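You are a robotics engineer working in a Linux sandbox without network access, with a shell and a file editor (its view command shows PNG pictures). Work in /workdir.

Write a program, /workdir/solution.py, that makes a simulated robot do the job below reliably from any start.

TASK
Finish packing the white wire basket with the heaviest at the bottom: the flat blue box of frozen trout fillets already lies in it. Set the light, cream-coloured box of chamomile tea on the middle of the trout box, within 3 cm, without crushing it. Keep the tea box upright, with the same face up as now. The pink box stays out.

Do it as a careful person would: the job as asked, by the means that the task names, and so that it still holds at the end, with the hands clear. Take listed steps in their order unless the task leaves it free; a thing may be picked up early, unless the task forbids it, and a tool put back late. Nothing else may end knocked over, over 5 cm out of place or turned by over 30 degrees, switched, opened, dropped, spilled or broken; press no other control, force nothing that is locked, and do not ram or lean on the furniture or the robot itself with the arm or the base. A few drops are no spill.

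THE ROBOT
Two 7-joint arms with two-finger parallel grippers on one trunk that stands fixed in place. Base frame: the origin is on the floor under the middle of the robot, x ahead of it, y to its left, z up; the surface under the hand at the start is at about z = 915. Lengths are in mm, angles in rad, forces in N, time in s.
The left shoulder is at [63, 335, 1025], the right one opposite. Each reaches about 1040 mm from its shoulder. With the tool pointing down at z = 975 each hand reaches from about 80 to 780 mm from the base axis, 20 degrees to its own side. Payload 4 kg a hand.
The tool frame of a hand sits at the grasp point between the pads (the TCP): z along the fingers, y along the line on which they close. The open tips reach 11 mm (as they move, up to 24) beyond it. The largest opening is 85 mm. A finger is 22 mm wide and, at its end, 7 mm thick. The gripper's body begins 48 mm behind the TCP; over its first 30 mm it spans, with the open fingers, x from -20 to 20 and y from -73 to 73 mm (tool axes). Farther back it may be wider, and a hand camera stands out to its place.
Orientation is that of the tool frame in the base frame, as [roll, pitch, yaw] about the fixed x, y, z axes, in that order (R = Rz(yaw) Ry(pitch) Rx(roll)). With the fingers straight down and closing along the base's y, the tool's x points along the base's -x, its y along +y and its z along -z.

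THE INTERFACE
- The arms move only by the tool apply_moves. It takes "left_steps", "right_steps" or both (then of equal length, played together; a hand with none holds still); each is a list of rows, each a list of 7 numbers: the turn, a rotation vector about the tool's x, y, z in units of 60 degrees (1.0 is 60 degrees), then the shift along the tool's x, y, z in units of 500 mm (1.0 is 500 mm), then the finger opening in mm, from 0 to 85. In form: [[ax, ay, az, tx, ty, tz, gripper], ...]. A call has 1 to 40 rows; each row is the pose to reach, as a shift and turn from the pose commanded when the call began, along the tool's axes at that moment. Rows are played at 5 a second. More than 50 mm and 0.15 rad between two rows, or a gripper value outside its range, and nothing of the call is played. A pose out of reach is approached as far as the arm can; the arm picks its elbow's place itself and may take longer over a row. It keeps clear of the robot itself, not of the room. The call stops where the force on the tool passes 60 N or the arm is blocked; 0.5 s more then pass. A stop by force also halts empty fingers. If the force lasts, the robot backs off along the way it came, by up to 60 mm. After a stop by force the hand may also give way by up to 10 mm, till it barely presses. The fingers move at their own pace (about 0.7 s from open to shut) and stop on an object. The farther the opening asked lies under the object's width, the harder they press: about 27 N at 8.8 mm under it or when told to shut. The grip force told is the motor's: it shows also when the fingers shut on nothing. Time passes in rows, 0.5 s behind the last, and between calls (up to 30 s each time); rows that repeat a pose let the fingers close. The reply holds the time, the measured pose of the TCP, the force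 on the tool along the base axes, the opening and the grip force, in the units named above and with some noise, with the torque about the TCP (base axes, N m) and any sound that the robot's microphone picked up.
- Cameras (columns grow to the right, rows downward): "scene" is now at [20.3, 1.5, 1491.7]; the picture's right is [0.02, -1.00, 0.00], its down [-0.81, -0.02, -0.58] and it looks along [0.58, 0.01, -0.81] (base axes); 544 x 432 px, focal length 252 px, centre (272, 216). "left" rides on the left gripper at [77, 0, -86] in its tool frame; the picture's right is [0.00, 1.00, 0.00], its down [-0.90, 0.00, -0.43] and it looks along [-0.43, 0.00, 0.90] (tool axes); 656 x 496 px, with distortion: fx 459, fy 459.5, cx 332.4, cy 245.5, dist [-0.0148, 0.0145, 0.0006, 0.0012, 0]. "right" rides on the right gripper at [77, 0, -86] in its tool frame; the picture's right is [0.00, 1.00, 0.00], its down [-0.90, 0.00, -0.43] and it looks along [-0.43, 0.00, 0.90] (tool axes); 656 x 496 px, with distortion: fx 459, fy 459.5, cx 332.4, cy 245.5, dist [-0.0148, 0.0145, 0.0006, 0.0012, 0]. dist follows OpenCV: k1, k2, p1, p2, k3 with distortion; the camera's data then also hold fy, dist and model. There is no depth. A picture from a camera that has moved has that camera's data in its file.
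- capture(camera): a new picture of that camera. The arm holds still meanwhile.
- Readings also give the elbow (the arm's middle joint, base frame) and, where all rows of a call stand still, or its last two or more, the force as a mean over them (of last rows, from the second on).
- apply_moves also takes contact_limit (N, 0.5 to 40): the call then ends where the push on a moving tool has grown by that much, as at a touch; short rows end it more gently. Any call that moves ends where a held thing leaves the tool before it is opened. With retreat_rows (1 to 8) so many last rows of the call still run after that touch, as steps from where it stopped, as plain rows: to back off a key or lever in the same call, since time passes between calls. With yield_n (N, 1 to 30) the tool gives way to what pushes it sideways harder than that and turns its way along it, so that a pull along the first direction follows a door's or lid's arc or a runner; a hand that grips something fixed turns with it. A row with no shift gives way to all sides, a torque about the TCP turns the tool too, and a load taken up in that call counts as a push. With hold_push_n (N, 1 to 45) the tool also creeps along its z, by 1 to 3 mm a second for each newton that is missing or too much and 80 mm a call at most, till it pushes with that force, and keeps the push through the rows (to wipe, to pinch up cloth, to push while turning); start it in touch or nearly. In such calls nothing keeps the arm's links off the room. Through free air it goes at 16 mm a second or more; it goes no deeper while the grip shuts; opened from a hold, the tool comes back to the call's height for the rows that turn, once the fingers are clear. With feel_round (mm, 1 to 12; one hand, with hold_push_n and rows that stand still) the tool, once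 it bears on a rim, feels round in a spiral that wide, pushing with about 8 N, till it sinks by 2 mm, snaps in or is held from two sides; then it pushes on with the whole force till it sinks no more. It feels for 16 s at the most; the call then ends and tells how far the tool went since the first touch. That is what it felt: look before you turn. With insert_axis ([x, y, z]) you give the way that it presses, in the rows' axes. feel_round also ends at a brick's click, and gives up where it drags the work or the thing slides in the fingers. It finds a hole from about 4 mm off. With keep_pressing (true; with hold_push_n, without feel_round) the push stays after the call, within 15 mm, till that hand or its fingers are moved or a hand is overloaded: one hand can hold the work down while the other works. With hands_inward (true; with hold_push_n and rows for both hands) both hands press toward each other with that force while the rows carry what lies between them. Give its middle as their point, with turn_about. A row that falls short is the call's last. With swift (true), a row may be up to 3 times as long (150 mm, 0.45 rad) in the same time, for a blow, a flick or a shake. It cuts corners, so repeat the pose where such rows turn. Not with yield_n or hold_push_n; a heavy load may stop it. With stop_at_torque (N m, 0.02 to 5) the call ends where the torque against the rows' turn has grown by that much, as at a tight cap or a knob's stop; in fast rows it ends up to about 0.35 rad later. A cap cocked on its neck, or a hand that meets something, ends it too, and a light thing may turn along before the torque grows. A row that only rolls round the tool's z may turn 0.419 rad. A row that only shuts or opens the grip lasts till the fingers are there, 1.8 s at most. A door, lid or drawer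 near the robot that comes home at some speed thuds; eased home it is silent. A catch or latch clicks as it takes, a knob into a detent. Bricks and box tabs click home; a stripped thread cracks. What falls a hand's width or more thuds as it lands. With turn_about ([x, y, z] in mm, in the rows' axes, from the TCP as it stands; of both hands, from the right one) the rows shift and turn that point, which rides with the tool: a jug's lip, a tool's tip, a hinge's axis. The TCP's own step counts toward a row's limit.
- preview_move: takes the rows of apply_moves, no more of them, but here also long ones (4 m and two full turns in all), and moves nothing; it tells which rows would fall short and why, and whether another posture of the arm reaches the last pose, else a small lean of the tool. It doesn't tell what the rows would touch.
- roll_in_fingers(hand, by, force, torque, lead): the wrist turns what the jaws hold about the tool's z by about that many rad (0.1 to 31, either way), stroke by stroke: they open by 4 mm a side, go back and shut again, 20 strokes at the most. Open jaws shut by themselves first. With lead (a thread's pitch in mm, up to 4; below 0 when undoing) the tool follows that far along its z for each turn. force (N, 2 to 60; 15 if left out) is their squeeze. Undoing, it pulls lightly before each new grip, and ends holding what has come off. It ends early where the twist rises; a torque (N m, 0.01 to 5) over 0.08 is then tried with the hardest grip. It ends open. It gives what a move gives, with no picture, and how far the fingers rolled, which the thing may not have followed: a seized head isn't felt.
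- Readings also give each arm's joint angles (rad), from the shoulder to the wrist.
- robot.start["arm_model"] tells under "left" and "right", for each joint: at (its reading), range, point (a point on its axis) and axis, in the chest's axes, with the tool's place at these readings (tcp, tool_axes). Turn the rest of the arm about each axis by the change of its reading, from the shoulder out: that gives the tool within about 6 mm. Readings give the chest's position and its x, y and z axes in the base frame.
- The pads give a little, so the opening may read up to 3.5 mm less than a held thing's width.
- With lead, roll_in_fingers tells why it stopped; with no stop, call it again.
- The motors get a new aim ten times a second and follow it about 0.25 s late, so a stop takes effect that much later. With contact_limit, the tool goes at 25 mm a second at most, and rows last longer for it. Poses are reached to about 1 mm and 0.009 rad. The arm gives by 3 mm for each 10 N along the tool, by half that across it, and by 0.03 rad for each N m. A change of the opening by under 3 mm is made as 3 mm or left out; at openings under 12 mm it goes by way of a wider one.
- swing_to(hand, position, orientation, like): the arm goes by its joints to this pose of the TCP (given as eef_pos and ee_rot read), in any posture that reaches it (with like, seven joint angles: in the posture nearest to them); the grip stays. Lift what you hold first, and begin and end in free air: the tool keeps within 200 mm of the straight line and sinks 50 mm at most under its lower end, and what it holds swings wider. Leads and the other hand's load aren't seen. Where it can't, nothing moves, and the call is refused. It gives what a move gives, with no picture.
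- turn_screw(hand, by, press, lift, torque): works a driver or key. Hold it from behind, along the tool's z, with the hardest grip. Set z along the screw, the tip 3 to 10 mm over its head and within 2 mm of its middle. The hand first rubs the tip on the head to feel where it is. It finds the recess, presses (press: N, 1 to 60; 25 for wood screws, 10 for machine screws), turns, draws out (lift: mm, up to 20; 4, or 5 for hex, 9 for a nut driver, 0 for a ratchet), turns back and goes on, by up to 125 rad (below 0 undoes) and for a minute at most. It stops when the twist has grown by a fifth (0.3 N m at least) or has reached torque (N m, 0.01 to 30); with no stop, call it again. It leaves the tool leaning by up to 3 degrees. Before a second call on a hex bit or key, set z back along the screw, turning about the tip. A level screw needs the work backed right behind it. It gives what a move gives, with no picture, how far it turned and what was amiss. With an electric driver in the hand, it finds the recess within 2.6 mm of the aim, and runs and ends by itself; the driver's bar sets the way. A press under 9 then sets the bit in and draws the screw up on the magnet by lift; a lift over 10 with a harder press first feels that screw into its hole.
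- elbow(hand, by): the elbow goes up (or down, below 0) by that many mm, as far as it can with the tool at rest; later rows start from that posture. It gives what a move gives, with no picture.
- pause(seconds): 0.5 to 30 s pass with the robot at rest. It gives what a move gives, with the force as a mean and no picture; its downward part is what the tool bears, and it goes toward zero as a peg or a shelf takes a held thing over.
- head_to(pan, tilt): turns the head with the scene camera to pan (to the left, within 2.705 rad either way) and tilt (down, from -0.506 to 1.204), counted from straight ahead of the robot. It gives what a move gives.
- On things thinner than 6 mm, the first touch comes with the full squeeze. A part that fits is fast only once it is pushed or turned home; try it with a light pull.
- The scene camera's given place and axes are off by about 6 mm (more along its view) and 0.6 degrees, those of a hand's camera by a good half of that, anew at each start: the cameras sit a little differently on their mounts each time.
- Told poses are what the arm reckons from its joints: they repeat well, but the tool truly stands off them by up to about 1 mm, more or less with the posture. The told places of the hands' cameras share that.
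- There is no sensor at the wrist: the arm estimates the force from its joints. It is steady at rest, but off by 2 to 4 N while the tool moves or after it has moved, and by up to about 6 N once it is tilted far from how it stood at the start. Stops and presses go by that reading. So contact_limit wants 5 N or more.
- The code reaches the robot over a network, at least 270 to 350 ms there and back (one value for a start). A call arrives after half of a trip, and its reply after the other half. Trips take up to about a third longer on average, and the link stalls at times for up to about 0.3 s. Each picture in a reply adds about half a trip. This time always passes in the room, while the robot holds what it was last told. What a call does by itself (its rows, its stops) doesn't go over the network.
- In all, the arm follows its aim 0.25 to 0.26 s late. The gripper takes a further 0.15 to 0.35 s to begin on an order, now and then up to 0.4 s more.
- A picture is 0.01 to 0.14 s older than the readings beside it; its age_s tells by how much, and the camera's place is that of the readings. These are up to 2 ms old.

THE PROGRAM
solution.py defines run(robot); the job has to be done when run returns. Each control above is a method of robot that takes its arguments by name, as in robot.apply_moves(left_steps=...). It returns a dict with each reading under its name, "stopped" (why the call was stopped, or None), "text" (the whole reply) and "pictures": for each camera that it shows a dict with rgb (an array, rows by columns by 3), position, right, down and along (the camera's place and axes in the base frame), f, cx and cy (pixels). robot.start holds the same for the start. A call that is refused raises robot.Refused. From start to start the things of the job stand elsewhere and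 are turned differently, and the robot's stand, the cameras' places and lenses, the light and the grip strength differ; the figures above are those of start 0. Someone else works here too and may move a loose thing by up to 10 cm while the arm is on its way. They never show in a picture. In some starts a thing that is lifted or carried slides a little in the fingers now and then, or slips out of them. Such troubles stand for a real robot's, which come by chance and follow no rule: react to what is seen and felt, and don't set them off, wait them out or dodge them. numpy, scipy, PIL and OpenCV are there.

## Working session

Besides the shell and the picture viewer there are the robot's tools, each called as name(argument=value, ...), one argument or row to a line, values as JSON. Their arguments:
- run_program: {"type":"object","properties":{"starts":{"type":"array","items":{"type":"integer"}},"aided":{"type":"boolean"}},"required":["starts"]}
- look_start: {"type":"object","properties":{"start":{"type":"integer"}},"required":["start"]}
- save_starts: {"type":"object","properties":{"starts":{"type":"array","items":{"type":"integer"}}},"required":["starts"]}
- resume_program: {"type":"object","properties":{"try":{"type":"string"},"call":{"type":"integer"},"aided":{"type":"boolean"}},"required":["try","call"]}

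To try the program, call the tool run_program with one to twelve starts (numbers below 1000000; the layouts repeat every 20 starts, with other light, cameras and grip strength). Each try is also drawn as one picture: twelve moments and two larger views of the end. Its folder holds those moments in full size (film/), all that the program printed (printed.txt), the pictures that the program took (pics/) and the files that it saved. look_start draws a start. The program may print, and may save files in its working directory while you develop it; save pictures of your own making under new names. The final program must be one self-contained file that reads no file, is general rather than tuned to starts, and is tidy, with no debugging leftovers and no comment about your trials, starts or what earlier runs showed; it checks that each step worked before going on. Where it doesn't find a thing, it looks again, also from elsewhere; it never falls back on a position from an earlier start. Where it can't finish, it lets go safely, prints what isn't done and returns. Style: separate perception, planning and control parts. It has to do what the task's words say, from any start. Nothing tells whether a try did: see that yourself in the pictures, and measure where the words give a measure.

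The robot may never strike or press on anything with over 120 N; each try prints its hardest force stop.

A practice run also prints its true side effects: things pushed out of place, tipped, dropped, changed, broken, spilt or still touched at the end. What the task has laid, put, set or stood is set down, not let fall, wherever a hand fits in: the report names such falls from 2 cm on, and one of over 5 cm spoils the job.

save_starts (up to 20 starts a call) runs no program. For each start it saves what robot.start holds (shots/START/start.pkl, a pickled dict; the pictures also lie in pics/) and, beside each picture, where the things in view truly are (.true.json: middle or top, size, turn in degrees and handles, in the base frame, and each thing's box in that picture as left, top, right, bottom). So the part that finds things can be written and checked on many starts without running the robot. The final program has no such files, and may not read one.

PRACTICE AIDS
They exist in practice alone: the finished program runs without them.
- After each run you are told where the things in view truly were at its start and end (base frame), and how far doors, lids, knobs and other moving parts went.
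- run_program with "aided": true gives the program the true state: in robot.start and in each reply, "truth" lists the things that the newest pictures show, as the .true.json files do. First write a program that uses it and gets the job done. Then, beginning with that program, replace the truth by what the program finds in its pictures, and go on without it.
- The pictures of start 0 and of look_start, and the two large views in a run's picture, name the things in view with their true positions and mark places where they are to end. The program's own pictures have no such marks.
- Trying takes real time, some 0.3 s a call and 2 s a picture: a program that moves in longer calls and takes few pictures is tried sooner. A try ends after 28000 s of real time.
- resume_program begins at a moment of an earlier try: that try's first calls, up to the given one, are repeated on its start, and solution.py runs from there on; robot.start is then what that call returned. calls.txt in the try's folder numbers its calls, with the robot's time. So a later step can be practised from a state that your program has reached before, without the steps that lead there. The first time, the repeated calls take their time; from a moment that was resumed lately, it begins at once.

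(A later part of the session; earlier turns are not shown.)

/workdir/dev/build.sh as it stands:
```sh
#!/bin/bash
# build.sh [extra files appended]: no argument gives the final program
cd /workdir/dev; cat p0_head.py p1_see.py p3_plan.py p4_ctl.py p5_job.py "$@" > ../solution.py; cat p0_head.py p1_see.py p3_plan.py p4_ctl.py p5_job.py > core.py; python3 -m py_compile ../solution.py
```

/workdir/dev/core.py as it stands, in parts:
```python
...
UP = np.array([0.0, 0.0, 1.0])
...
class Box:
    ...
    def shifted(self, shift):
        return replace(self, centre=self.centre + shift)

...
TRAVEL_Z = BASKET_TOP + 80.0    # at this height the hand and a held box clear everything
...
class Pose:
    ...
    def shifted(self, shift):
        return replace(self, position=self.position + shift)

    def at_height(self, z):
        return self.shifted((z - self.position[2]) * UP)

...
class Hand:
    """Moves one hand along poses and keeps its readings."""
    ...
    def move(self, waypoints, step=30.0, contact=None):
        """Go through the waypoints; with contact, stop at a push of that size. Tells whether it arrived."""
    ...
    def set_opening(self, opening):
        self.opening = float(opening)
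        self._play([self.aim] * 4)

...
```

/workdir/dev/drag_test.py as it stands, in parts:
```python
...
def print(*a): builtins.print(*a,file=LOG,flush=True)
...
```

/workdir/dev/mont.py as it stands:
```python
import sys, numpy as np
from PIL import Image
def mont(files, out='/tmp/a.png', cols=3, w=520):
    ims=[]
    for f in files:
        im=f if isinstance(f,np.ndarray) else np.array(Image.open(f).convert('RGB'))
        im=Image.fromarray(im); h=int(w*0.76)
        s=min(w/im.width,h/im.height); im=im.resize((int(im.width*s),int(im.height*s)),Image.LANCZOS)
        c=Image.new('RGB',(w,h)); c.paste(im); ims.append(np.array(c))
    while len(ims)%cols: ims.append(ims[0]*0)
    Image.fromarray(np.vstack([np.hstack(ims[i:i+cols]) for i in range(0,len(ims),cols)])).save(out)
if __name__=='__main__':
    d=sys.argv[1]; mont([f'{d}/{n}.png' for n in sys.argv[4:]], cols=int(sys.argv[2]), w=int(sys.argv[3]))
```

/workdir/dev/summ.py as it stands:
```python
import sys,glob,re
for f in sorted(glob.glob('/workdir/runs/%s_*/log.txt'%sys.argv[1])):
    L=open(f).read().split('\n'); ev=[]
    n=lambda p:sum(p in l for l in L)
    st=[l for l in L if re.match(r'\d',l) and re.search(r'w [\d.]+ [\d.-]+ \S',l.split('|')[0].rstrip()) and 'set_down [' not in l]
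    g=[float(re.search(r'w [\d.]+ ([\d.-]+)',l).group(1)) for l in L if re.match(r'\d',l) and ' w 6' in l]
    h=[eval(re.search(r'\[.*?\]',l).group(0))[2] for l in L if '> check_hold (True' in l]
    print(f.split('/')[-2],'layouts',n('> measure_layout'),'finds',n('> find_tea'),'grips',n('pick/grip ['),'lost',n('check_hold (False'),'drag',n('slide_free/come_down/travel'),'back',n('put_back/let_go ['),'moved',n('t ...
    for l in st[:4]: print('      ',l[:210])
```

```bash
cd /workdir; python3 dev/summ.py 010; sed -n '/find_tea/,$p' runs/010_start51/log.txt | cut -c1-190 | head -110
```

```text
010_start40 layouts 1 finds 3 grips 1 lost 0 drag 0 back 0 moved 0 grip (5.6, 6.2) sunk 11.6 miss 1 reach 0
010_start41 layouts 1 finds 2 grips 1 lost 0 drag 0 back 0 moved 0 grip (4.1, 4.9) sunk 11.7 miss 0 reach 0
010_start42 layouts 1 finds 2 grips 1 lost 0 drag 0 back 0 moved 0 grip (5.7, 6.4) sunk 11.8 miss 0 reach 0
010_start43 layouts 1 finds 2 grips 1 lost 0 drag 0 back 0 moved 0 grip (5.0, 6.3) sunk 19.7 miss 0 reach 0
010_start44 layouts 1 finds 0 grips 0 lost 0 drag 0 back 0 moved 0 grip [] sunk [] miss 15 reach 0
010_start45 layouts 1 finds 3 grips 1 lost 0 drag 0 back 0 moved 0 grip (8.6, 10.1) sunk 21.2 miss 1 reach 0
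010_start46 layouts 1 finds 2 grips 1 lost 0 drag 0 back 0 moved 0 grip (4.4, 6.6) sunk 12.1 miss 0 reach 0
010_start47 layouts 1 finds 8 grips 4 lost 3 drag 2 back 0 moved 0 grip (0.0, 5.4) sunk 20.8 miss 0 reach 0
       42.0 apply pick/rise [297.8, -84.9, 1097.3] Fz 0.3 w 66.9 0.1 w 8 (left hand): the held thing left the tool 
       84.3 apply place/travel [323.6, 68.0, 1165.3] Fz 1.7 w 66.5 0.0 w 8 (left hand): the held thing left the tool  heard: thud
       106.3 apply pick/slide_free [302.5, 50.0, 1008.5] Fz 2.3 w 45.6 0.6 e on the tool changed by as much as was asked 
       143.1 apply place/travel [329.8, 77.9, 1164.4] Fz 0.8 w 66.5 0.0 w 6 (left hand): the held thing left the tool  heard: thud
010_start48 layouts 1 finds 6 grips 3 lost 2 drag 1 back 0 moved 0 grip (0.0, 7.2) sunk 26.2 miss 0 reach 0
       67.4 apply place/travel [373.3, 46.1, 1165.1] Fz 1.3 w 66.4 0.1 w 8 (left hand): the held thing left the tool  heard: thud
       94.2 apply place/travel [388.5, 103.4, 1165.5] Fz 1.4 w 67.2 0.0 w 7 (left hand): the held thing left the tool  heard: thud
       118.6 apply pick/slide_free [382.9, 65.8, 1008.2] Fz 2.2 w 45.1 0.3 e on the tool changed by as much as was asked 
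010_start49 layouts 1 finds 4 grips 3 lost 2 drag 0 back 0 moved 0 grip (0.0, 7.3) sunk 26.9 miss 0 reach 0
       43.8 apply pick/rise [338.2, -97.8, 1105.2] Fz 0.3 w 67.1 0.1 w 8 (left hand): the held thing left the tool  heard: thud
       68.3 apply pick/rise [338.1, -98.9, 1108.1] Fz -0.3 w 66.4 0.0 w 9 (left hand): the held thing left the tool  heard: thud
010_start50 layouts 1 finds 2 grips 1 lost 0 drag 0 back 0 moved 0 grip (5.0, 5.6) sunk 22.5 miss 0 reach 0
010_start51 layouts 2 finds 1 grips 1 lost 0 drag 0 back 1 moved 1 grip (9.3, 11.2) sunk 33.5 miss 2 reach 0
       60.9 apply place/set_down/come_down/descend [425.4, 338.8, 1051.9] Fz 0.7 w 68.9 10.2 e on the tool changed by as much as was asked 
       62.3 apply place/set_down/come_down/descend [425.1, 338.7, 1051.8] Fz 0.6 w 68.9 11.0 e on the tool changed by as much as was asked 
       82.5 apply place/set_down/come_down/descend [427.1, 339.3, 1057.9] Fz -0.1 w 68.9 10.3 e on the tool changed by as much as was asked 
       83.7 apply place/set_down/come_down/descend [426.9, 338.4, 1057.5] Fz -0.3 w 68.9 11.0 e on the tool changed by as much as was asked 
   cap#3 scene g/find_tea/all_views/scene_views 
      > tea_in [374.4, 12.4, 950.3] yaw -15.4 tilt 0.0 h 70
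25.4 apply g/find_tea/measure_tea/look_at/travel [403.3, 4.3, 1164.8] Fz 0.3 w 85.2 0.1  
   cap#4 left g/find_tea/measure_tea/look_at/hand_view 
      > tea_in [368.9, 14.3, 949.3] yaw 164.7 tilt 0.0 h 70
      > find_tea ('pink', '[349.4, -275.0, 980.8] yaw 89.1 tilt 0.0 h 140', 'trout', '[410.1, 199.4, 941.0] yaw -0.2 tilt 0.0 h 40')
27.2 apply pick/come_down/travel [392.1, 8.2, 1164.2] Fz -0.5 w 85.2 0.1  
34.0 apply pick/come_down/descend [392.0, 8.2, 1018.8] Fz -0.6 w 85.2 0.1  
   cap#5 left pick/line_up/hand_view 
      > tea_in [368.5, 14.1, 949.4] yaw 164.6 tilt 0.0 h 70
37.9 apply pick/descend [391.2, 8.0, 960.8] Fz 1.1 w 85.2 0.1  
40.1 apply pick/grip [391.0, 8.0, 960.8] Fz 2.0 w 68.9 9.3  
   cap#6 left pick/grip/g/check_hold/hand_view 
      > check_hold (True, [-24.3, 1.1, 12.5], '[367.3, 13.3, 948.3] yaw 164.6 tilt 0.4 h 70')
42.0 apply pick [391.6, 7.9, 980.6] Fz -0.6 w 68.9 9.5  
45.3 apply pick/rise [391.7, 8.1, 1165.1] Fz -1.3 w 68.9 11.1  
   cap#7 left pick/g/check_hold/hand_view 
      > check_hold (True, [-6.3, 1.4, 29.1], '[385.3, 8.4, 1136.0] yaw 164.3 tilt 22.2 h 70')
49.2 apply place/travel [404.8, 200.6, 1165.5] Fz -1.7 w 68.9 10.5  
   cap#8 left place/g/check_hold/hand_view 
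      > check_hold (True, [-6.9, 0.6, 28.8], '[409.2, 199.9, 1136.2] yaw 179.5 tilt 0.8 h 70')
   cap#9 scene place/g/trout_has_moved/trout_seen_elsewhere/scene_views 
      > trout_has_moved (True, '[429.8, 336.8, 941.0] yaw -1.3 tilt 0.0 h 40')
52.9 apply place/travel [425.0, 337.9, 1165.3] Fz 0.7 w 68.9 10.9  
   cap#10 left place/g/check_hold/hand_view 
      > check_hold (True, [-6.7, 1.6, 29.2], '[430.2, 336.1, 1135.8] yaw 178.3 tilt 0.4 h 70')
   cap#11 scene place/g/trout_has_moved/trout_seen_elsewhere/scene_views 
      > trout_has_moved (np.False_, '[429.8, 336.8, 941.0] yaw -1.3 tilt 0.0 h 40')
54.9 apply place/set_down/come_down/travel [425.1, 337.5, 1165.2] Fz 0.7 w 68.9 11.2  
60.9 apply place/set_down/come_down/descend [425.4, 338.8, 1051.9] Fz 0.7 w 68.9 10.2 e on the tool changed by as much as was asked 
62.3 apply place/set_down/come_down/descend [425.1, 338.7, 1051.8] Fz 0.6 w 68.9 11.0 e on the tool changed by as much as was asked 
   cap#12 left place/set_down/g/check_hold/hand_view 
      > check_hold (True, [-6.3, 1.5, 28.3], '[430.2, 337.2, 1023.3] yaw 178.4 tilt 1.3 h 70')
64.2 apply place/set_down [425.2, 339.1, 1051.5] Fz -0.1 w 68.9 10.4 e on the tool changed by as much as was asked 
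   cap#13 left place/set_down/g/check_hold/hand_view 
      > check_hold (True, [-5.9, 1.5, 28.2], '[430.6, 337.4, 1023.2] yaw 178.6 tilt 1.6 h 70')
66.1 apply place/set_down [424.6, 338.8, 1051.0] Fz 0.7 w 68.9 10.4 e on the tool changed by as much as was asked 
   cap#14 left place/set_down/g/check_hold/hand_view 
      > check_hold (True, [-4.9, 1.4, 27.6], '[430.5, 337.2, 1023.6] yaw 178.6 tilt 1.4 h 70')
68.1 apply place/set_down [424.6, 338.7, 1050.8] Fz -2.1 w 68.9 10.7 e on the tool changed by as much as was asked 
   cap#15 left place/set_down/g/check_hold/hand_view 
      > check_hold (True, [-4.4, 1.8, 27.5], '[430.6, 336.8, 1023.6] yaw 178.6 tilt 1.1 h 70')
70.0 apply place/set_down [424.8, 338.9, 1050.2] Fz -0.9 w 68.9 10.7 e on the tool changed by as much as was asked 
   cap#16 left place/set_down/g/check_hold/hand_view 
      > check_hold (True, [-4.3, 2.0, 27.1], '[430.7, 336.8, 1023.4] yaw 178.5 tilt 1.4 h 70')
71.9 apply place/set_down [425.0, 338.8, 1049.8] Fz -0.1 w 68.9 10.4 e on the tool changed by as much as was asked 
74.3 apply place/rise [425.1, 338.1, 1165.0] Fz -0.6 w 68.9 10.2  
75.4 apply place/travel [425.1, 338.5, 1165.3] Fz -1.9 w 68.9 10.2  
   cap#17 left place/g/check_hold/hand_view 
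      > check_hold (True, [-6.9, 1.7, 25.9], '[427.7, 336.7, 1138.6] yaw 178.3 tilt 1.1 h 70')
      > trout_has_moved (False, '[429.8, 336.8, 941.0] yaw -1.3 tilt 0.0 h 40')
76.9 apply place/set_down/come_down/travel [424.2, 338.5, 1165.1] Fz -2.6 w 68.9 10.5  
82.5 apply place/set_down/come_down/descend [427.1, 339.3, 1057.9] Fz -0.1 w 68.9 10.3 e on the tool changed by as much as was asked 
83.7 apply place/set_down/come_down/descend [426.9, 338.4, 1057.5] Fz -0.3 w 68.9 11.0 e on the tool changed by as much as was asked 
   cap#18 left place/set_down/g/check_hold/hand_view 
      > check_hold (True, [-7.5, 1.6, 29.5], '[429.7, 336.8, 1027.2] yaw 178.4 tilt 2.6 h 70')
85.5 apply place/set_down [428.0, 338.4, 1056.4] Fz -0.2 w 68.9 10.6 e on the tool changed by as much as was asked 
   cap#19 left place/set_down/g/check_hold/hand_view 
      > check_hold (True, [-5.6, 2.0, 30.4], '[433.1, 336.3, 1025.9] yaw 178.5 tilt 2.4 h 70')
87.5 apply place/set_down [426.3, 338.5, 1055.8] Fz 0.1 w 68.9 10.7 e on the tool changed by as much as was asked 
   cap#20 left place/set_down/g/check_hold/hand_view 
      > check_hold (True, [-4.2, 2.0, 30.5], '[432.9, 336.3, 1025.7] yaw 178.5 tilt 1.7 h 70')
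89.4 apply place/set_down [426.2, 338.1, 1054.5] Fz 1.0 w 68.9 10.6 e on the tool changed by as much as was asked 
   cap#21 left place/set_down/g/check_hold/hand_view 
      > check_hold (True, [-4.2, 2.0, 30.1], '[432.8, 336.0, 1024.8] yaw 178.4 tilt 1.4 h 70')
91.3 apply place/set_down [426.4, 338.1, 1054.1] Fz 0.4 w 68.9 10.7 e on the tool changed by as much as was asked 
   cap#22 left place/set_down/g/check_hold/hand_view 
      > check_hold (True, [-4.2, 2.1, 30.1], '[433.1, 335.9, 1024.4] yaw 178.4 tilt 1.6 h 70')
93.2 apply place/set_down [425.8, 338.1, 1053.0] Fz 1.5 w 68.9 10.7 e on the tool changed by as much as was asked 
95.7 apply place/rise [427.1, 338.6, 1165.8] Fz -1.8 w 68.9 10.7  
96.7 apply place/travel [424.1, 339.6, 1164.6] Fz -1.6 w 68.9 10.6  
   cap#23 left place/g/check_hold/hand_view 
      > check_hold (True, [-2.5, 2.0, 29.9], '[432.2, 337.6, 1135.7] yaw 178.4 tilt 1.9 h 70')
   cap#24 scene place/g/trout_has_moved/trout_seen_elsewhere/scene_views 
      > trout_has_moved (False, '[429.8, 336.8, 941.0] yaw -1.3 tilt 0.0 h 40')
98.8 apply place/set_down/come_down/travel [424.2, 339.7, 1164.7] Fz -1.6 w 68.9 10.8  
104.3 apply place/set_down/come_down/descend [422.9, 339.1, 1059.5] Fz -0.5 w 68.9 10.5 e on the tool changed by as much as was asked 
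105.6 apply place/set_down/come_down/descend [422.6, 339.3, 1058.9] Fz 0.5 w 68.9 10.9 e on the tool changed by as much as was asked 
   cap#25 left place/set_down/g/check_hold/hand_view 
      > check_hold (True, [-2.6, 2.3, 33.5], '[431.4, 336.9, 1026.5] yaw 178.3 tilt 2.5 h 70')
107.7 apply place/set_down [422.6, 339.0, 1056.7] Fz -2.0 w 68.9 11.0 e on the tool changed by as much as was asked 
   cap#26 left place/set_down/g/check_hold/hand_view 
      > check_hold (True, [-1.3, 2.3, 33.4], '[432.8, 336.4, 1024.9] yaw 178.9 tilt 2.6 h 70')
109.5 apply place/set_down [422.0, 339.6, 1055.4] Fz 0.9 w 68.9 11.0 e on the tool changed by as much as was asked 
   cap#27 left place/set_down/g/check_hold/hand_view 
      > check_hold (True, [-0.5, 2.3, 33.2], '[432.8, 337.3, 1024.0] yaw 178.7 tilt 2.3 h 70')
111.5 apply place/set_down [422.4, 339.5, 1055.3] Fz 0.8 w 68.9 11.0 e on the tool changed by as much as was asked 
   cap#28 left place/set_down/g/check_hold/hand_view 
      > check_hold (True, [0.1, 2.4, 33.3], '[433.6, 336.7, 1024.0] yaw 178.5 tilt 2.7 h 70')
113.4 apply place/set_down [422.0, 339.4, 1054.9] Fz 0.0 w 68.9 10.2 e on the tool changed by as much as was asked 
   cap#29 left place/set_down/g/check_hold/hand_view 
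      > check_hold (True, [0.4, 2.5, 33.3], '[433.5, 336.7, 1023.6] yaw 178.5 tilt 2.5 h 70')
115.4 apply place/set_down [421.8, 339.3, 1054.5] Fz 0.1 w 68.9 10.9 e on the tool changed by as much as was asked 
117.8 apply place/rise [422.3, 339.2, 1165.2] Fz -2.8 w 68.9 10.5  
122.0 apply place/put_back/set_down/come_down/travel [359.5, 19.1, 1164.8] Fz -1.6 w 68.9 10.9  
127.7 apply place/put_back/set_down/come_down/descend [359.5, 19.2, 1059.3] Fz 0.5 w 68.9 10.5 e on the tool changed by as much as was asked 
129.2 apply place/put_back/set_down/come_down/descend [358.9, 19.5, 1056.9] Fz -0.3 w 69.2 10.6 e on the tool changed by as much as was asked 
   cap#30 left place/put_back/set_down/g/check_hold/hand_view 
      > check_hold (True, [-7.6, 2.3, 31.3], '[360.9, 16.3, 1024.9] yaw 165.1 tilt 2.8 h 70')
131.2 apply place/put_back [359.5, 19.4, 1055.0] Fz 0.1 w 69.2 11.0 e on the tool changed by as much as was asked 
133.3 apply place/put_back/let_go [359.4, 19.3, 1055.0] Fz 0.7 w 85.2 0.4  
135.7 apply place/put_back/let_go/rise [359.0, 19.9, 1165.7] Fz -1.0 w 85.2 0.0  
   cap#31 scene find_layout/all_views/scene_views 
141.0 apply find_layout/g/measure_layout/look_at/travel [385.6, 114.8, 1165.7] Fz 1.7 w 85.2 0.1  
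   cap#32 left find_layout/g/measure_layout/look_at/hand_view 
147.1 apply find_layout/g/measure_layout/look_at/travel [415.0, 158.9, 1165.7] Fz 1.8 w 85.2 0.1  
148.7 apply find_layout/g/measure_layout/look_at/travel [418.7, 164.4, 1165.5] Fz 1.2 w 85.2 0.1  
   cap#33 left find_layout/g/measure_layout/look_at/hand_view 
      > measure_layout (True, array([3.7, 2. , 4.5]), '[408.4, 130.3, 941.2] yaw 49.8 tilt 0.0 h 40', '[409.6, 129.3, 994.0] yaw 49.8 tilt 0.0 h 158')
   cap#34 scene g/find_tea/all_views/scene_views 
```

View /workdir/runs/010_start51/film.png

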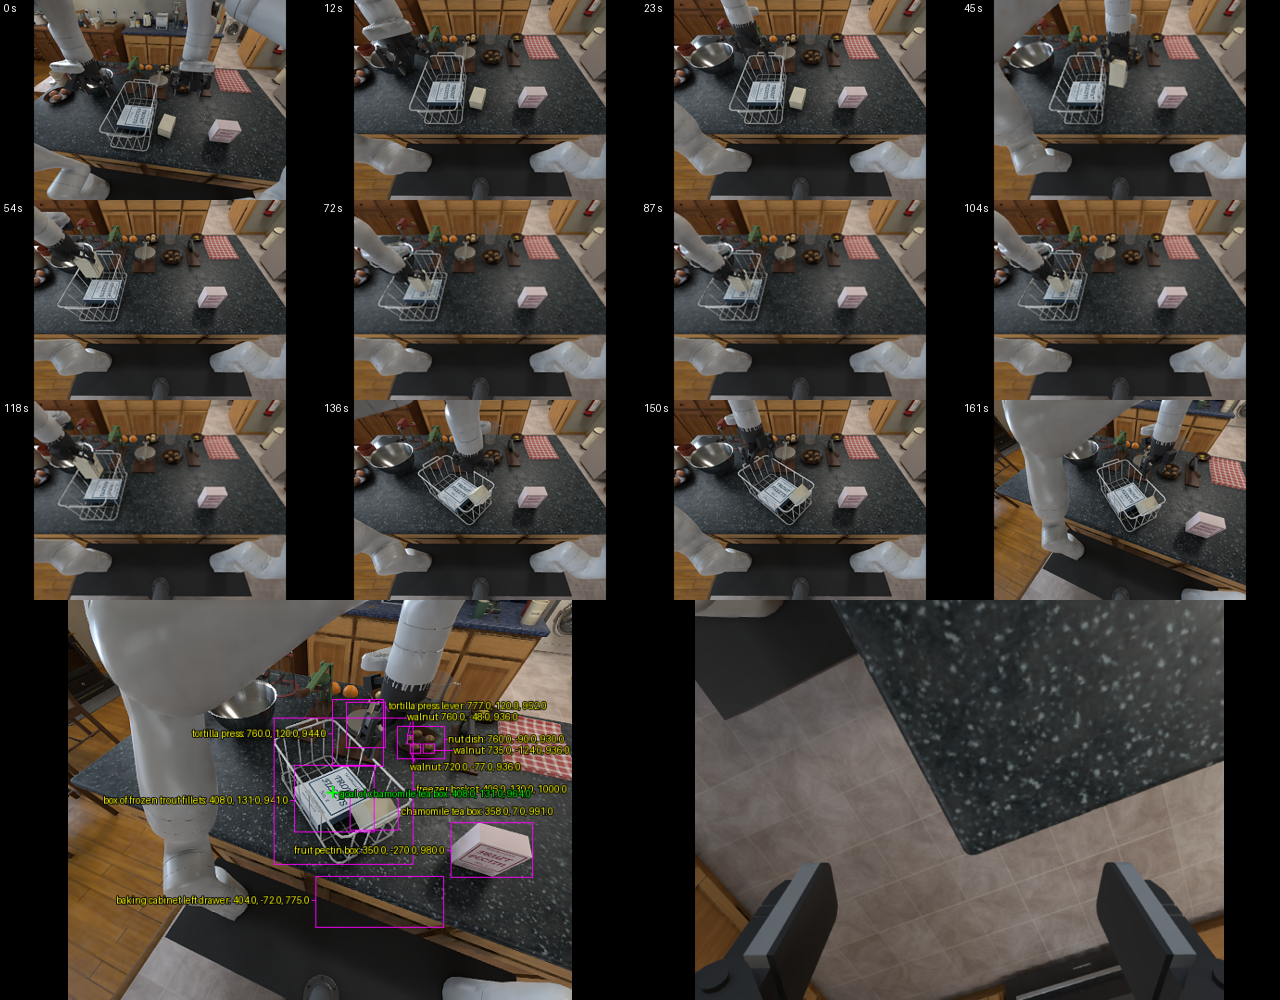

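```bash
cd /workdir/dev; cat > show.py <<'E'
import sys,pickle,glob
from mont import mont
d=glob.glob('/workdir/runs/'+sys.argv[1])[0]; S=pickle.load(open(d+'/shots.pkl','rb'))
mont([S[int(k)]['pic']['rgb'] for k in sys.argv[4:]],cols=int(sys.argv[2]),w=int(sys.argv[3]))
E
python3 show.py 010_start51 3 520 5 6 7 8 9 11; cd ..; for s in 47 48 49; do echo == $s; grep -E "check_hold \(|left the tool|> tea_in|slide_free \[" runs/010_start$s/log.txt | cut -c1-150 | awk '/tea_in/{l=$0;next}{if(l)print l;l="";print}'; done
```

```text
== 47
      > tea_in [297.8, -85.3, 949.0] yaw 27.0 tilt 0.0 h 70
      > check_hold (True, [-0.4, 0.8, 12.0], '[297.7, -86.1, 948.5] yaw 26.9 tilt 0.5 h 70')
42.0 apply pick/rise [297.8, -84.9, 1097.3] Fz 0.3 w 66.9 0.1 w 8 (left hand): the held thing left the tool 
      > check_hold (False, None, None)
      > tea_in [242.6, -57.8, 949.0] yaw -153.9 tilt 0.0 h 70
      > check_hold (True, [-0.6, 0.9, 11.6], '[242.3, -58.7, 948.4] yaw -153.9 tilt 0.6 h 70')
      > check_hold (True, [-0.2, 0.5, 20.8], '[242.5, -58.6, 1144.2] yaw -154.3 tilt 0.8 h 70')
84.3 apply place/travel [323.6, 68.0, 1165.3] Fz 1.7 w 66.5 0.0 w 8 (left hand): the held thing left the tool  heard: thud
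      > check_hold (False, None, None)
      > tea_in [302.6, 33.7, 948.9] yaw 16.5 tilt 0.0 h 70
91.5 apply pick/slide_free [326.2, 43.9, 1164.6] Fz -1.2 w 45.2 0.0  
106.3 apply pick/slide_free [302.5, 50.0, 1008.5] Fz 2.3 w 45.6 0.6 e on the tool changed by as much as was asked 
108.9 apply pick/slide_free [302.0, 20.3, 1008.6] Fz 1.4 w 45.6 0.1  
110.5 apply pick/slide_free [302.2, 20.6, 1033.3] Fz -0.3 w 45.2 0.1  
      > tea_in [301.5, 7.8, 949.2] yaw 16.6 tilt 0.0 h 70
      > check_hold (True, [12.2, 0.6, 11.7], '[301.4, 7.3, 948.7] yaw 16.6 tilt 0.4 h 70')
      > check_hold (True, [11.9, 0.9, 12.1], '[301.2, 8.3, 1153.5] yaw 16.6 tilt 0.4 h 70')
143.1 apply place/travel [329.8, 77.9, 1164.4] Fz 0.8 w 66.5 0.0 w 6 (left hand): the held thing left the tool  heard: thud
      > check_hold (False, None, None)
      > tea_in [308.1, 29.7, 948.7] yaw 11.1 tilt 0.0 h 70
150.1 apply pick/slide_free [332.3, 38.1, 1165.0] Fz 1.7 w 45.2 0.0  
165.0 apply pick/slide_free [308.0, 46.3, 1008.5] Fz 1.5 w 45.6 0.2 e on the tool changed by as much as was asked 
167.6 apply pick/slide_free [308.1, 15.6, 1008.5] Fz 4.2 w 45.6 0.1  
169.2 apply pick/slide_free [307.8, 15.6, 1032.6] Fz -0.9 w 45.2 0.1  
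      > tea_in [307.5, 3.9, 949.0] yaw -168.9 tilt 0.0 h 70
      > check_hold (True, [-0.9, 0.7, 11.3], '[307.2, 3.4, 948.5] yaw -168.9 tilt 0.5 h 70')
      > check_hold (True, [-0.9, 0.4, 11.3], '[306.9, 3.0, 1153.7] yaw -168.9 tilt 0.5 h 70')
      > check_hold (True, [-0.9, 0.8, 11.3], '[409.1, 200.5, 1153.9] yaw 179.8 tilt 0.6 h 70')
      > check_hold (True, [-1.0, 0.6, 10.6], '[409.1, 201.3, 1018.4] yaw 179.6 tilt 0.6 h 70')
      > check_hold (True, [-0.8, 0.8, 10.7], '[409.1, 201.2, 994.4] yaw 179.6 tilt 0.5 h 70')
== 48
      > tea_in [342.5, -79.8, 949.0] yaw 5.9 tilt 0.0 h 70
      > check_hold (True, [-0.5, 0.2, 11.8], '[342.0, -79.8, 948.3] yaw 6.2 tilt 0.7 h 70')
      > check_hold (True, [-0.8, 0.2, 26.2], '[342.0, -80.0, 1138.7] yaw 6.5 tilt 0.8 h 70')
67.4 apply place/travel [373.3, 46.1, 1165.1] Fz 1.3 w 66.4 0.1 w 8 (left hand): the held thing left the tool  heard: thud
      > check_hold (False, None, None)
      > tea_in [364.5, 4.2, 949.2] yaw -175.7 tilt 0.0 h 70
      > check_hold (True, [-1.0, 0.0, 12.1], '[363.7, 3.7, 948.5] yaw -175.4 tilt 0.7 h 70')
      > check_hold (True, [-0.6, 0.2, 15.2], '[363.7, 4.1, 1149.4] yaw -175.4 tilt 0.7 h 70')
94.2 apply place/travel [388.5, 103.4, 1165.5] Fz 1.4 w 67.2 0.0 w 7 (left hand): the held thing left the tool  heard: thud
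      > check_hold (False, None, None)
      > tea_in [382.5, 49.0, 949.4] yaw 1.6 tilt 0.0 h 70
103.4 apply pick/slide_free [413.8, 44.7, 1164.7] Fz 0.6 w 45.1 0.1  
118.6 apply pick/slide_free [382.9, 65.8, 1008.2] Fz 2.2 w 45.1 0.3 e on the tool changed by as much as was asked 
122.2 apply pick/slide_free [382.2, 14.9, 1007.8] Fz 6.1 w 45.6 0.8  
124.0 apply pick/slide_free [382.0, 14.3, 1031.9] Fz -1.3 w 45.1 0.0  
      > tea_in [381.2, 1.0, 949.2] yaw 2.7 tilt 0.0 h 70
      > check_hold (True, [0.1, 0.1, 10.6], '[380.4, 0.3, 948.6] yaw 3.0 tilt 0.7 h 70')
      > check_hold (True, [0.1, -0.3, 10.8], '[380.9, 0.3, 1153.3] yaw 2.6 tilt 0.6 h 70')
      > check_hold (True, [0.0, -0.3, 10.9], '[409.5, 199.2, 1154.3] yaw 0.9 tilt 0.4 h 70')
      > check_hold (True, [-0.2, -0.1, 10.7], '[409.7, 199.0, 1017.6] yaw 0.6 tilt 0.5 h 70')
      > check_hold (True, [-0.1, 0.2, 10.6], '[410.1, 199.2, 994.5] yaw 0.6 tilt 0.6 h 70')
== 49
      > tea_in [338.2, -98.5, 948.8] yaw 41.8 tilt 0.0 h 70
      > check_hold (True, [-0.3, 0.2, 11.9], '[337.8, -98.9, 948.3] yaw 41.7 tilt 0.5 h 70')
43.8 apply pick/rise [338.2, -97.8, 1105.2] Fz 0.3 w 67.1 0.1 w 8 (left hand): the held thing left the tool  heard: thud
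      > check_hold (False, None, None)
      > tea_in [338.5, -99.1, 948.8] yaw 41.9 tilt 0.0 h 70
      > check_hold (True, [-0.0, 0.4, 11.5], '[338.5, -99.6, 948.4] yaw 42.0 tilt 0.5 h 70')
68.3 apply pick/rise [338.1, -98.9, 1108.1] Fz -0.3 w 66.4 0.0 w 9 (left hand): the held thing left the tool  heard: thud
      > check_hold (False, None, None)
      > tea_in [325.2, -84.0, 948.9] yaw 41.2 tilt 0.0 h 70
      > check_hold (True, [-0.1, 0.2, 12.1], '[325.1, -84.3, 947.9] yaw 41.4 tilt 0.5 h 70')
      > check_hold (True, [-0.4, 0.2, 26.9], '[325.1, -84.4, 1138.1] yaw 41.2 tilt 0.5 h 70')
      > check_hold (True, [-0.3, 0.9, 26.6], '[408.8, 150.4, 1137.9] yaw 0.4 tilt 0.8 h 70')
      > check_hold (True, [-0.3, 1.1, 26.7], '[408.4, 150.9, 1018.1] yaw 0.2 tilt 0.9 h 70')
      > check_hold (True, [-0.4, 0.9, 26.6], '[408.2, 150.8, 993.8] yaw 0.1 tilt 0.7 h 70')
```

View /tmp/a.png

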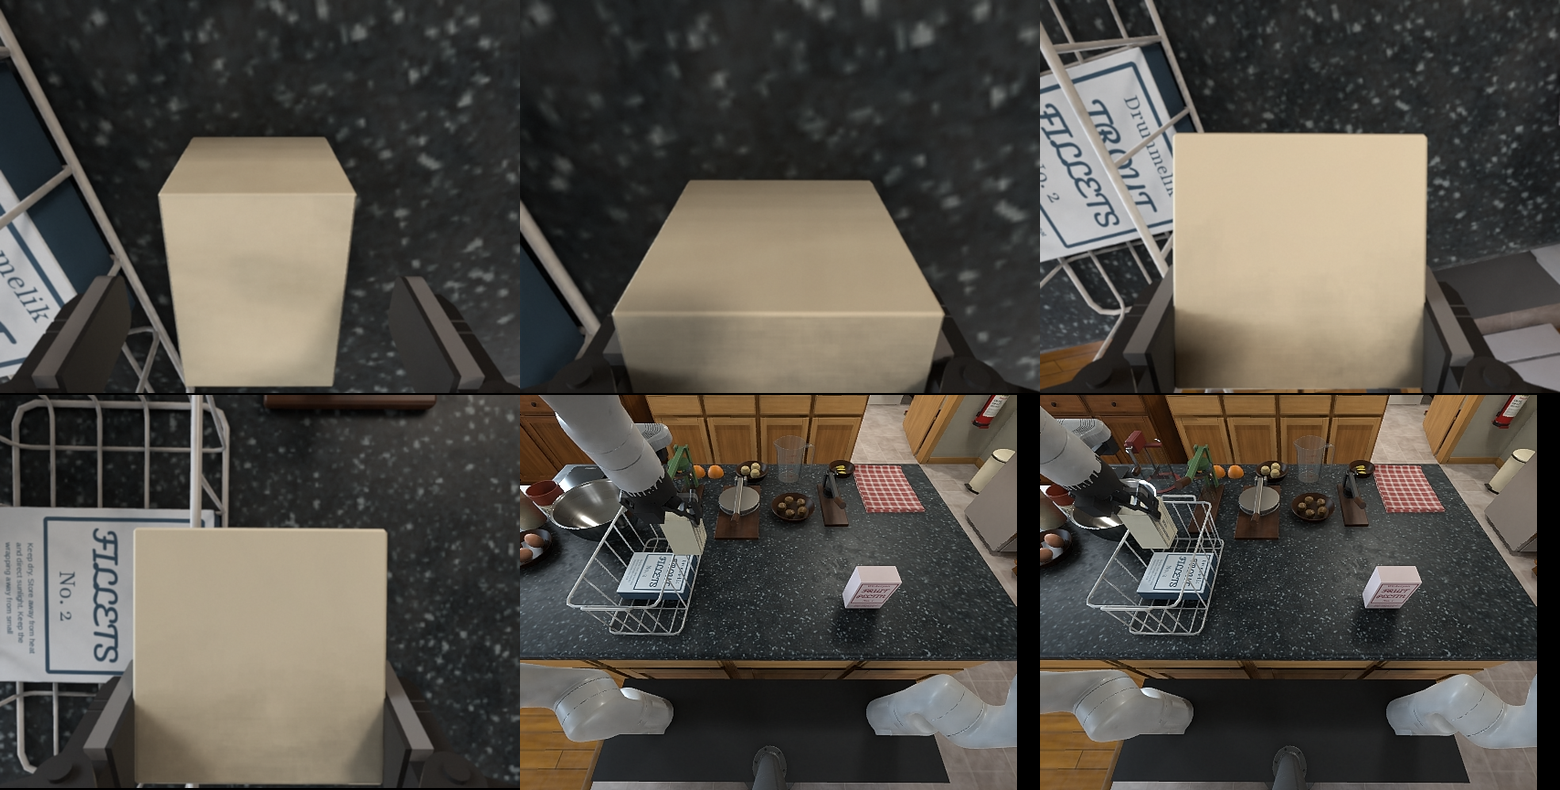

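```bash
cd /workdir/dev; sed -n '/find_tea/,$p' ../runs/010_start44/log.txt | cut -c1-150 | head -14; python3 show.py 010_start44 3 520 3 4 5; cat > x_grip.py <<'E'

GRIP_UNDER=12.0
Hand.holds=lambda s,w: s.opening<w and s.squeeze>1.5 and s.width>s.opening+0.5
E
./build.sh hooks.py x_grip.py
```

```text
   cap#3 scene g/find_tea/all_views/scene_views 
      > tea_in [320.9, -123.6, 949.6] yaw 108.3 tilt 0.0 h 70
24.0 apply g/find_tea/measure_tea/look_at/travel [329.4, -151.5, 1164.8] Fz 0.4 w 85.1 0.1  
   cap#4 left g/find_tea/measure_tea/look_at/hand_view 
      > tea_in None
26.1 head_ g/find_tea/all_views/scene_views [329.7, -151.6, 1165.0] Fz 0.1 w 85.1 0.1  
   cap#5 scene g/find_tea/all_views/scene_views 
      > tea_in [325.0, -125.3, 949.6] yaw 108.3 tilt 0.0 h 70
27.7 apply g/find_tea/measure_tea/look_at/travel [324.7, -136.8, 1164.1] Fz -1.0 w 85.1 0.1  
   cap#6 left g/find_tea/measure_tea/look_at/hand_view 
      > tea_in None
30.0 head_ g/find_tea/all_views/scene_views [324.7, -136.9, 1164.5] Fz -0.7 w 85.1 0.1  
   cap#7 scene g/find_tea/all_views/scene_views 
      > tea_in [318.4, -122.8, 949.4] yaw 108.6 tilt 0.0 h 70
```

View /tmp/a.png

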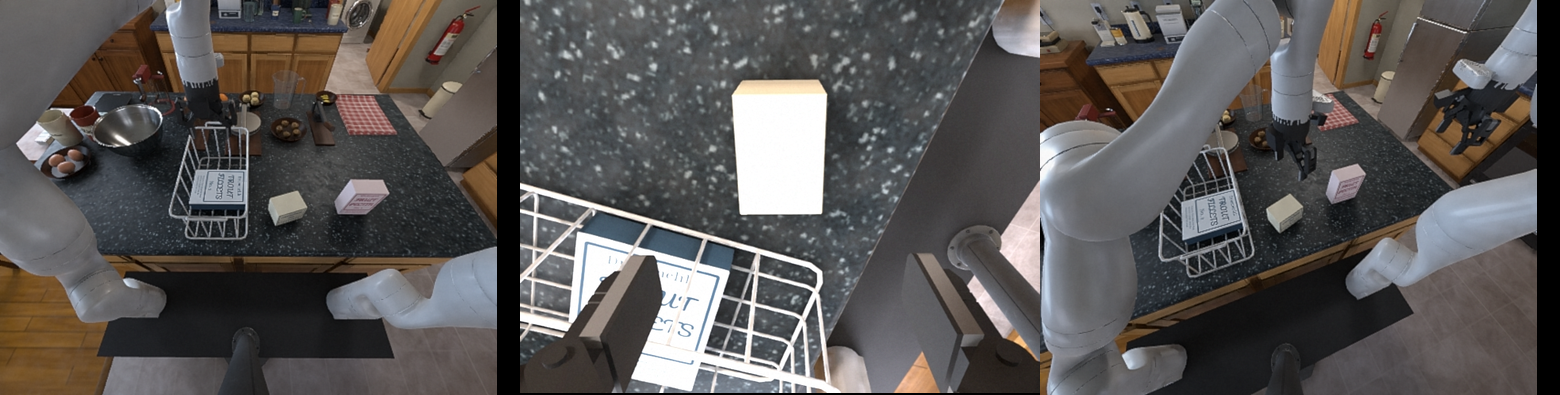

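run_program(
  starts=[41],
  aided=true,
)

```text
start 41: the program ran to its end; ended at 90 s after 45 calls; force stops 0; side effects: none; picture: runs/011_start41/film.png
truly, at the start (base frame, mm): chamomile tea box middle [253.0, -102.0, 950.0], turned 41.0 degrees; box of frozen trout fillets middle [410.0, 150.0, 941.0], turned 180.0 degrees; freezer basket middle [409.0, 150.0, 1000.0], turned 90.0 degrees; fruit pectin box middle [350.0, -320.0, 980.0], turned 90.0 degrees; jar cabinet right drawer middle [404.0, 292.0, 775.0], slid to 0.0 (shut 0.0, open 424.0); citrus press lever middle [787.0, 280.0, 1075.0], turned to -0.0 degrees (shut 0.0, open 112.0); steel mixing bowl middle [650.0, 520.0, 977.0], turned -90.0 degrees; baking cabinet left drawer middle [404.0, -122.0, 775.0], slid to 0.0 (shut 0.0, open 424.0); tortilla press lever middle [777.0, 70.0, 952.0], turned to -0.0 degrees (shut 0.0, open 112.0); tortilla press middle [760.0, 70.0, 944.0], turned -90.0 degrees; citrus press middle [780.0, 280.0, 1001.0], turned -90.0 degrees
truly, at the end (base frame, mm): chamomile tea box middle [412.0, 151.0, 996.0], turned 0.0 degrees; box of frozen trout fillets middle [410.0, 150.0, 941.0], turned 180.0 degrees; freezer basket middle [409.0, 150.0, 1000.0], turned 90.0 degrees; fruit pectin box middle [350.0, -320.0, 980.0], turned 90.0 degrees; jar cabinet right drawer middle [404.0, 292.0, 775.0], slid to 0.0 (shut 0.0, open 424.0)
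truly, parts that move: jar cabinet right drawer slides from 0 (shut) to 424 (open) mm: 0 at the start, 0 to 0 on the way, 0 at the end; citrus press lever turns from 0 (shut) to 112 (open) degrees: -0 at the start, -0 to -0 on the way, -0 at the end; baking cabinet left drawer slides from 0 (shut) to 424 (open) mm: 0 at the start, 0 to 0 on the way, 0 at the end; tortilla press lever turns from 0 (shut) to 112 (open) degrees: -0 at the start, -0 to -0 on the way, -0 at the end
Done: the tea box stands on the middle of the trout box.
```

```bash
cd /workdir; sed -n '/pick\/descend/,$p' runs/011_start41/log.txt | grep -v cap# | cut -c1-170 | head -30; cat runs/011_start41/printed.txt; ls runs/011_start41; tail -5 runs/011_start41/calls.txt | cut -c1-200
```

```text
51.4 apply pick/descend [302.2, -83.1, 960.1] Fz -0.6 w 85.3 0.1  | tea [303.0, -83.0, 950.0] 40.0 0
53.5 apply pick/grip [302.5, -83.5, 961.2] Fz 1.4 w 68.1 23.5  | tea [303.0, -84.0, 950.0] 40.0 0
      > check_hold (True, [-1.8, 0.6, 13.7], '[301.4, -85.2, 947.5] yaw 40.0 tilt 1.1 h 70')
55.4 apply pick [301.6, -83.4, 980.9] Fz -0.3 w 68.1 23.8  | tea [303.0, -83.0, 970.0] 40.0 0
58.6 apply pick/rise [301.5, -83.1, 1164.9] Fz -1.3 w 68.1 22.7  | tea [303.0, -83.0, 1154.0] 40.0 0
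      > check_hold (True, [-1.5, 0.6, 14.2], '[300.7, -84.6, 1150.7] yaw 39.7 tilt 1.1 h 70')
62.8 apply place/travel [412.1, 151.7, 1164.9] Fz -1.7 w 68.1 23.1  | tea [412.0, 153.0, 1154.0] 0.0 1
      > check_hold (True, [-1.9, 0.5, 14.0], '[409.8, 151.2, 1151.0] yaw 0.1 tilt 0.3 h 70')
      > trout_has_moved (False, '[409.9, 150.3, 940.9] yaw 179.9 tilt 0.0 h 40')
64.4 apply place/set_down/come_down/travel [411.9, 151.1, 1164.8] Fz -1.3 w 68.1 23.1  | tea [412.0, 152.0, 1153.0] 0.0 1
70.6 apply place/set_down/come_down/descend [412.0, 151.1, 1032.1] Fz -0.7 w 68.1 23.1  | tea [412.0, 152.0, 1021.0] 0.0 1
      > check_hold (True, [-1.8, -0.3, 13.9], '[409.9, 151.4, 1018.3] yaw -0.1 tilt 0.4 h 70')
73.1 apply place/set_down [412.2, 150.1, 1016.9] Fz -1.4 w 68.1 23.1  | tea [412.0, 151.0, 1006.0] 0.0 1
76.3 apply place/set_down [411.6, 150.1, 1008.2] Fz 0.8 w 68.1 23.2 e on the tool changed by as much as was asked | tea [412.0, 151.0, 997.0] 0.0 1
      > check_hold (True, [-2.0, -0.2, 14.1], '[409.3, 150.3, 994.2] yaw -0.1 tilt 0.2 h 70')
78.5 apply place/let_go [411.5, 150.1, 1008.2] Fz -0.7 w 84.8 0.1  | tea [412.0, 151.0, 996.0] 0.0 0
81.3 apply place/let_go/rise [412.0, 150.5, 1164.6] Fz 0.1 w 84.8 0.2  | tea [412.0, 151.0, 996.0] 0.0 0
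      > tea_in [417.6, 148.9, 996.0] yaw 0.0 tilt 0.0 h 70
83.5 apply g/find_tea/measure_tea/look_at/travel [448.2, 149.5, 1164.8] Fz -0.1 w 84.8 0.0  | tea [412.0, 151.0, 996.0] 0.0 0
      > tea_in [410.8, 150.7, 994.5] yaw 0.0 tilt 0.0 h 70
      > find_tea ('pink', '[342.5, -324.1, 980.3] yaw 88.7 tilt 0.0 h 140', 'trout', '[410.2, 150.3, 940.9] yaw 179.8 tilt 0.0 h 40')
89.9 apply travel [330.3, 230.7, 1209.5] Fz 1.4 w 84.8 0.0  | tea [412.0, 151.0, 996.0] 0.0 0
cpu 1.94253572
Done: the tea box stands on the middle of the trout box.
calls.txt
film
film.png
log.txt
pics
printed.txt
shots.pkl
solution.py
41 81.6 s capture
42 82.1 s capture
43 83.5 s apply_moves
44 83.9 s capture
45 89.9 s apply_moves
```

```bash
cd /workdir; grep -n "" runs/010_start49/log.txt | grep -E "apply|cap#|swing|head_" | cut -c1-110 | sed -n '17,26p'; sed -n 17,26p runs/010_start49/calls.txt; cat > dev/x_lift.py <<'E'

def run(robot):
    h=Hand(robot,'left'); p=h.aim
    def say(t): print(t,h.reading['time_s'],h.position,h.width,h.squeeze,(h.reading['stopped'] or '')[-50:])
    h.set_opening(OPENING); say('grip'); robot.capture(camera='left')
    h.move([p.shifted(20*UP)],step=7.0); say('lift')
    h.move([p.at_height(TRAVEL_Z)],step=20.0); say('rise')
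    r=robot.capture(camera='left'); print([t['centre'] for t in r['truth'] if 'tea' in t['name']])
E
echo "OPENING=67" > dev/x_o.py; dev/build.sh x_lift.py x_o.py
```

```text
21:   cap#5 left pick/line_up/hand_view 
23:37.6 apply pick/descend [337.8, -98.5, 959.7] Fz 2.6 w 85.1 0.1  
24:39.6 apply pick/grip [337.8, -98.5, 960.2] Fz 3.4 w 69.3 5.5  
25:   cap#6 left pick/grip/g/check_hold/hand_view 
27:41.5 apply pick [338.0, -98.0, 980.2] Fz 1.5 w 69.3 5.5  
28:43.8 apply pick/rise [338.2, -97.8, 1105.2] Fz 0.3 w 67.1 0.1 w 8 (left hand): the held thing left the tool
30:45.4 apply pick/let_go [338.4, -97.8, 1105.3] Fz 0.6 w 85.1 0.0  
31:47.3 apply pick/let_go/rise [337.5, -98.1, 1164.6] Fz -0.5 w 85.1 0.0  
32:   cap#7 scene trout_seen_elsewhere/scene_views 
33:   cap#8 scene g/find_tea/all_views/scene_views 
17 34.0 s capture
18 37.6 s apply_moves
19 39.6 s apply_moves
20 39.9 s capture
21 41.5 s apply_moves
22 43.8 s apply_moves
23 45.4 s apply_moves
24 47.3 s apply_moves
25 47.6 s capture
26 48.1 s capture
```

resume_program(
  try="010_start49",
  call=18,
  aided=true,
)

```text
start 49: the program ran to its end; ended at 44 s after 5 calls; force stops 0; side effects: none; picture: runs/012_start49/film.png
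truly, at the start (base frame, mm): chamomile tea box middle [339.0, -98.0, 950.0], turned -138.0 degrees; box of frozen trout fillets middle [410.0, 150.0, 941.0], turned 180.0 degrees; freezer basket middle [409.0, 150.0, 1000.0], turned 90.0 degrees; fruit pectin box middle [350.0, -320.0, 980.0], turned 90.0 degrees; walnut middle [720.0, -127.0, 936.0], turned 162.0 degrees; baking cabinet left drawer middle [404.0, -122.0, 775.0], slid to 0.0 (shut 0.0, open 424.0); walnut middle [735.0, -174.0, 936.0], turned -126.0 degrees; walnut middle [760.0, -98.0, 936.0], turned 90.0 degrees; nut dish middle [760.0, -140.0, 930.0], turned 90.0 degrees; citrus press lever middle [787.0, 280.0, 1075.0], turned to -0.0 degrees (shut 0.0, open 112.0); jar cabinet right drawer middle [404.0, 292.0, 775.0], slid to 0.0 (shut 0.0, open 424.0); tortilla press lever middle [777.0, 70.0, 952.0], turned to -0.0 degrees (shut 0.0, open 112.0); tortilla press middle [760.0, 70.0, 944.0], turned -90.0 degrees; lever nutcracker lever middle [797.0, -300.0, 979.0], turned to -0.0 degrees (shut 0.0, open 112.0); steel mixing bowl middle [650.0, 520.0, 977.0], turned -90.0 degrees
truly, at the end (base frame, mm): chamomile tea box middle [340.0, -99.0, 950.0], turned -138.0 degrees; box of frozen trout fillets middle [410.0, 150.0, 941.0], turned 180.0 degrees; fruit pectin box middle [350.0, -320.0, 980.0], turned 90.0 degrees; freezer basket middle [409.0, 150.0, 1000.0], turned 90.0 degrees; baking cabinet left drawer middle [404.0, -122.0, 775.0], slid to 0.0 (shut 0.0, open 424.0); walnut middle [720.0, -127.0, 936.0], turned 162.0 degrees
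truly, parts that move: baking cabinet left drawer slides from 0 (shut) to 424 (open) mm: 0 at the start, 0 to 0 on the way, 0 at the end; citrus press lever turns from 0 (shut) to 112 (open) degrees: -0 at the start, -0 to -0 on the way, -0 at the end; jar cabinet right drawer slides from 0 (shut) to 424 (open) mm: 0 at the start, 0 to 0 on the way, 0 at the end; tortilla press lever turns from 0 (shut) to 112 (open) degrees: -0 at the start, -0 to -0 on the way, -0 at the end; lever nutcracker lever turns from 0 (shut) to 112 (open) degrees: -0 at the start, -0 to -0 on the way, -0 at the end
grip 39.2 [337.8 -98.5 960.1] 69.3 6.0 
lift 41.1 [338.1 -98.  980.2] 69.3 4.9 
rise 43.4 [ 337.8  -98.1 1105.2] 67.1 0.0 e tool; the commanded pose is now the measured one
[[340.0, -99.0, 950.0]]
```

```bash
cd /workdir; echo "OPENING=62" > dev/x_o.py; dev/build.sh x_lift.py x_o.py
```

```text
(no output)
```

resume_program(
  try="010_start49",
  call=18,
  aided=true,
)

```text
start 49: the program ran to its end; ended at 45 s after 5 calls; force stops 0; side effects: tea chamomile is still touched; picture: runs/013_start49/film.png
truly, at the start (base frame, mm): chamomile tea box middle [339.0, -98.0, 950.0], turned -138.0 degrees; box of frozen trout fillets middle [410.0, 150.0, 941.0], turned 180.0 degrees; freezer basket middle [409.0, 150.0, 1000.0], turned 90.0 degrees; fruit pectin box middle [350.0, -320.0, 980.0], turned 90.0 degrees; walnut middle [720.0, -127.0, 936.0], turned 162.0 degrees; baking cabinet left drawer middle [404.0, -122.0, 775.0], slid to 0.0 (shut 0.0, open 424.0); walnut middle [735.0, -174.0, 936.0], turned -126.0 degrees; walnut middle [760.0, -98.0, 936.0], turned 90.0 degrees; nut dish middle [760.0, -140.0, 930.0], turned 90.0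 degrees; citrus press lever middle [787.0, 280.0, 1075.0], turned to -0.0 degrees (shut 0.0, open 112.0); jar cabinet right drawer middle [404.0, 292.0, 775.0], slid to 0.0 (shut 0.0, open 424.0); tortilla press lever middle [777.0, 70.0, 952.0], turned to -0.0 degrees (shut 0.0, open 112.0); tortilla press middle [760.0, 70.0, 944.0], turned -90.0 degrees; lever nutcracker lever middle [797.0, -300.0, 979.0], turned to -0.0 degrees (shut 0.0, open 112.0); steel mixing bowl middle [650.0, 520.0, 977.0], turned -90.0 degrees
truly, at the end (base frame, mm): chamomile tea box middle [339.0, -97.0, 1155.0], turned -138.0 degrees; box of frozen trout fillets middle [410.0, 150.0, 941.0], turned 180.0 degrees; fruit pectin box middle [350.0, -320.0, 980.0], turned 90.0 degrees; freezer basket middle [409.0, 150.0, 1000.0], turned 90.0 degrees; baking cabinet left drawer middle [404.0, -122.0, 775.0], slid to 0.0 (shut 0.0, open 424.0); walnut middle [720.0, -127.0, 936.0], turned 162.0 degrees
truly, parts that move: baking cabinet left drawer slides from 0 (shut) to 424 (open) mm: 0 at the start, 0 to 0 on the way, 0 at the end; citrus press lever turns from 0 (shut) to 112 (open) degrees: -0 at the start, -0 to -0 on the way, -0 at the end; jar cabinet right drawer slides from 0 (shut) to 424 (open) mm: 0 at the start, 0 to 0 on the way, 0 at the end; tortilla press lever turns from 0 (shut) to 112 (open) degrees: -0 at the start, -0 to -0 on the way, -0 at the end; lever nutcracker lever turns from 0 (shut) to 112 (open) degrees: -0 at the start, -0 to -0 on the way, -0 at the end
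grip 39.7 [337.9 -98.5 960.5] 68.4 24.3 
lift 41.6 [338.5 -98.2 980.2] 68.4 19.8 
rise 44.8 [ 338.6  -98.4 1164.8] 68.4 20.3 
[[339.0, -97.0, 1155.0]]
```

```bash
cd /workdir; echo "OPENING=65.5" > dev/x_o.py; dev/build.sh x_lift.py x_o.py
```

```text
(no output)
```

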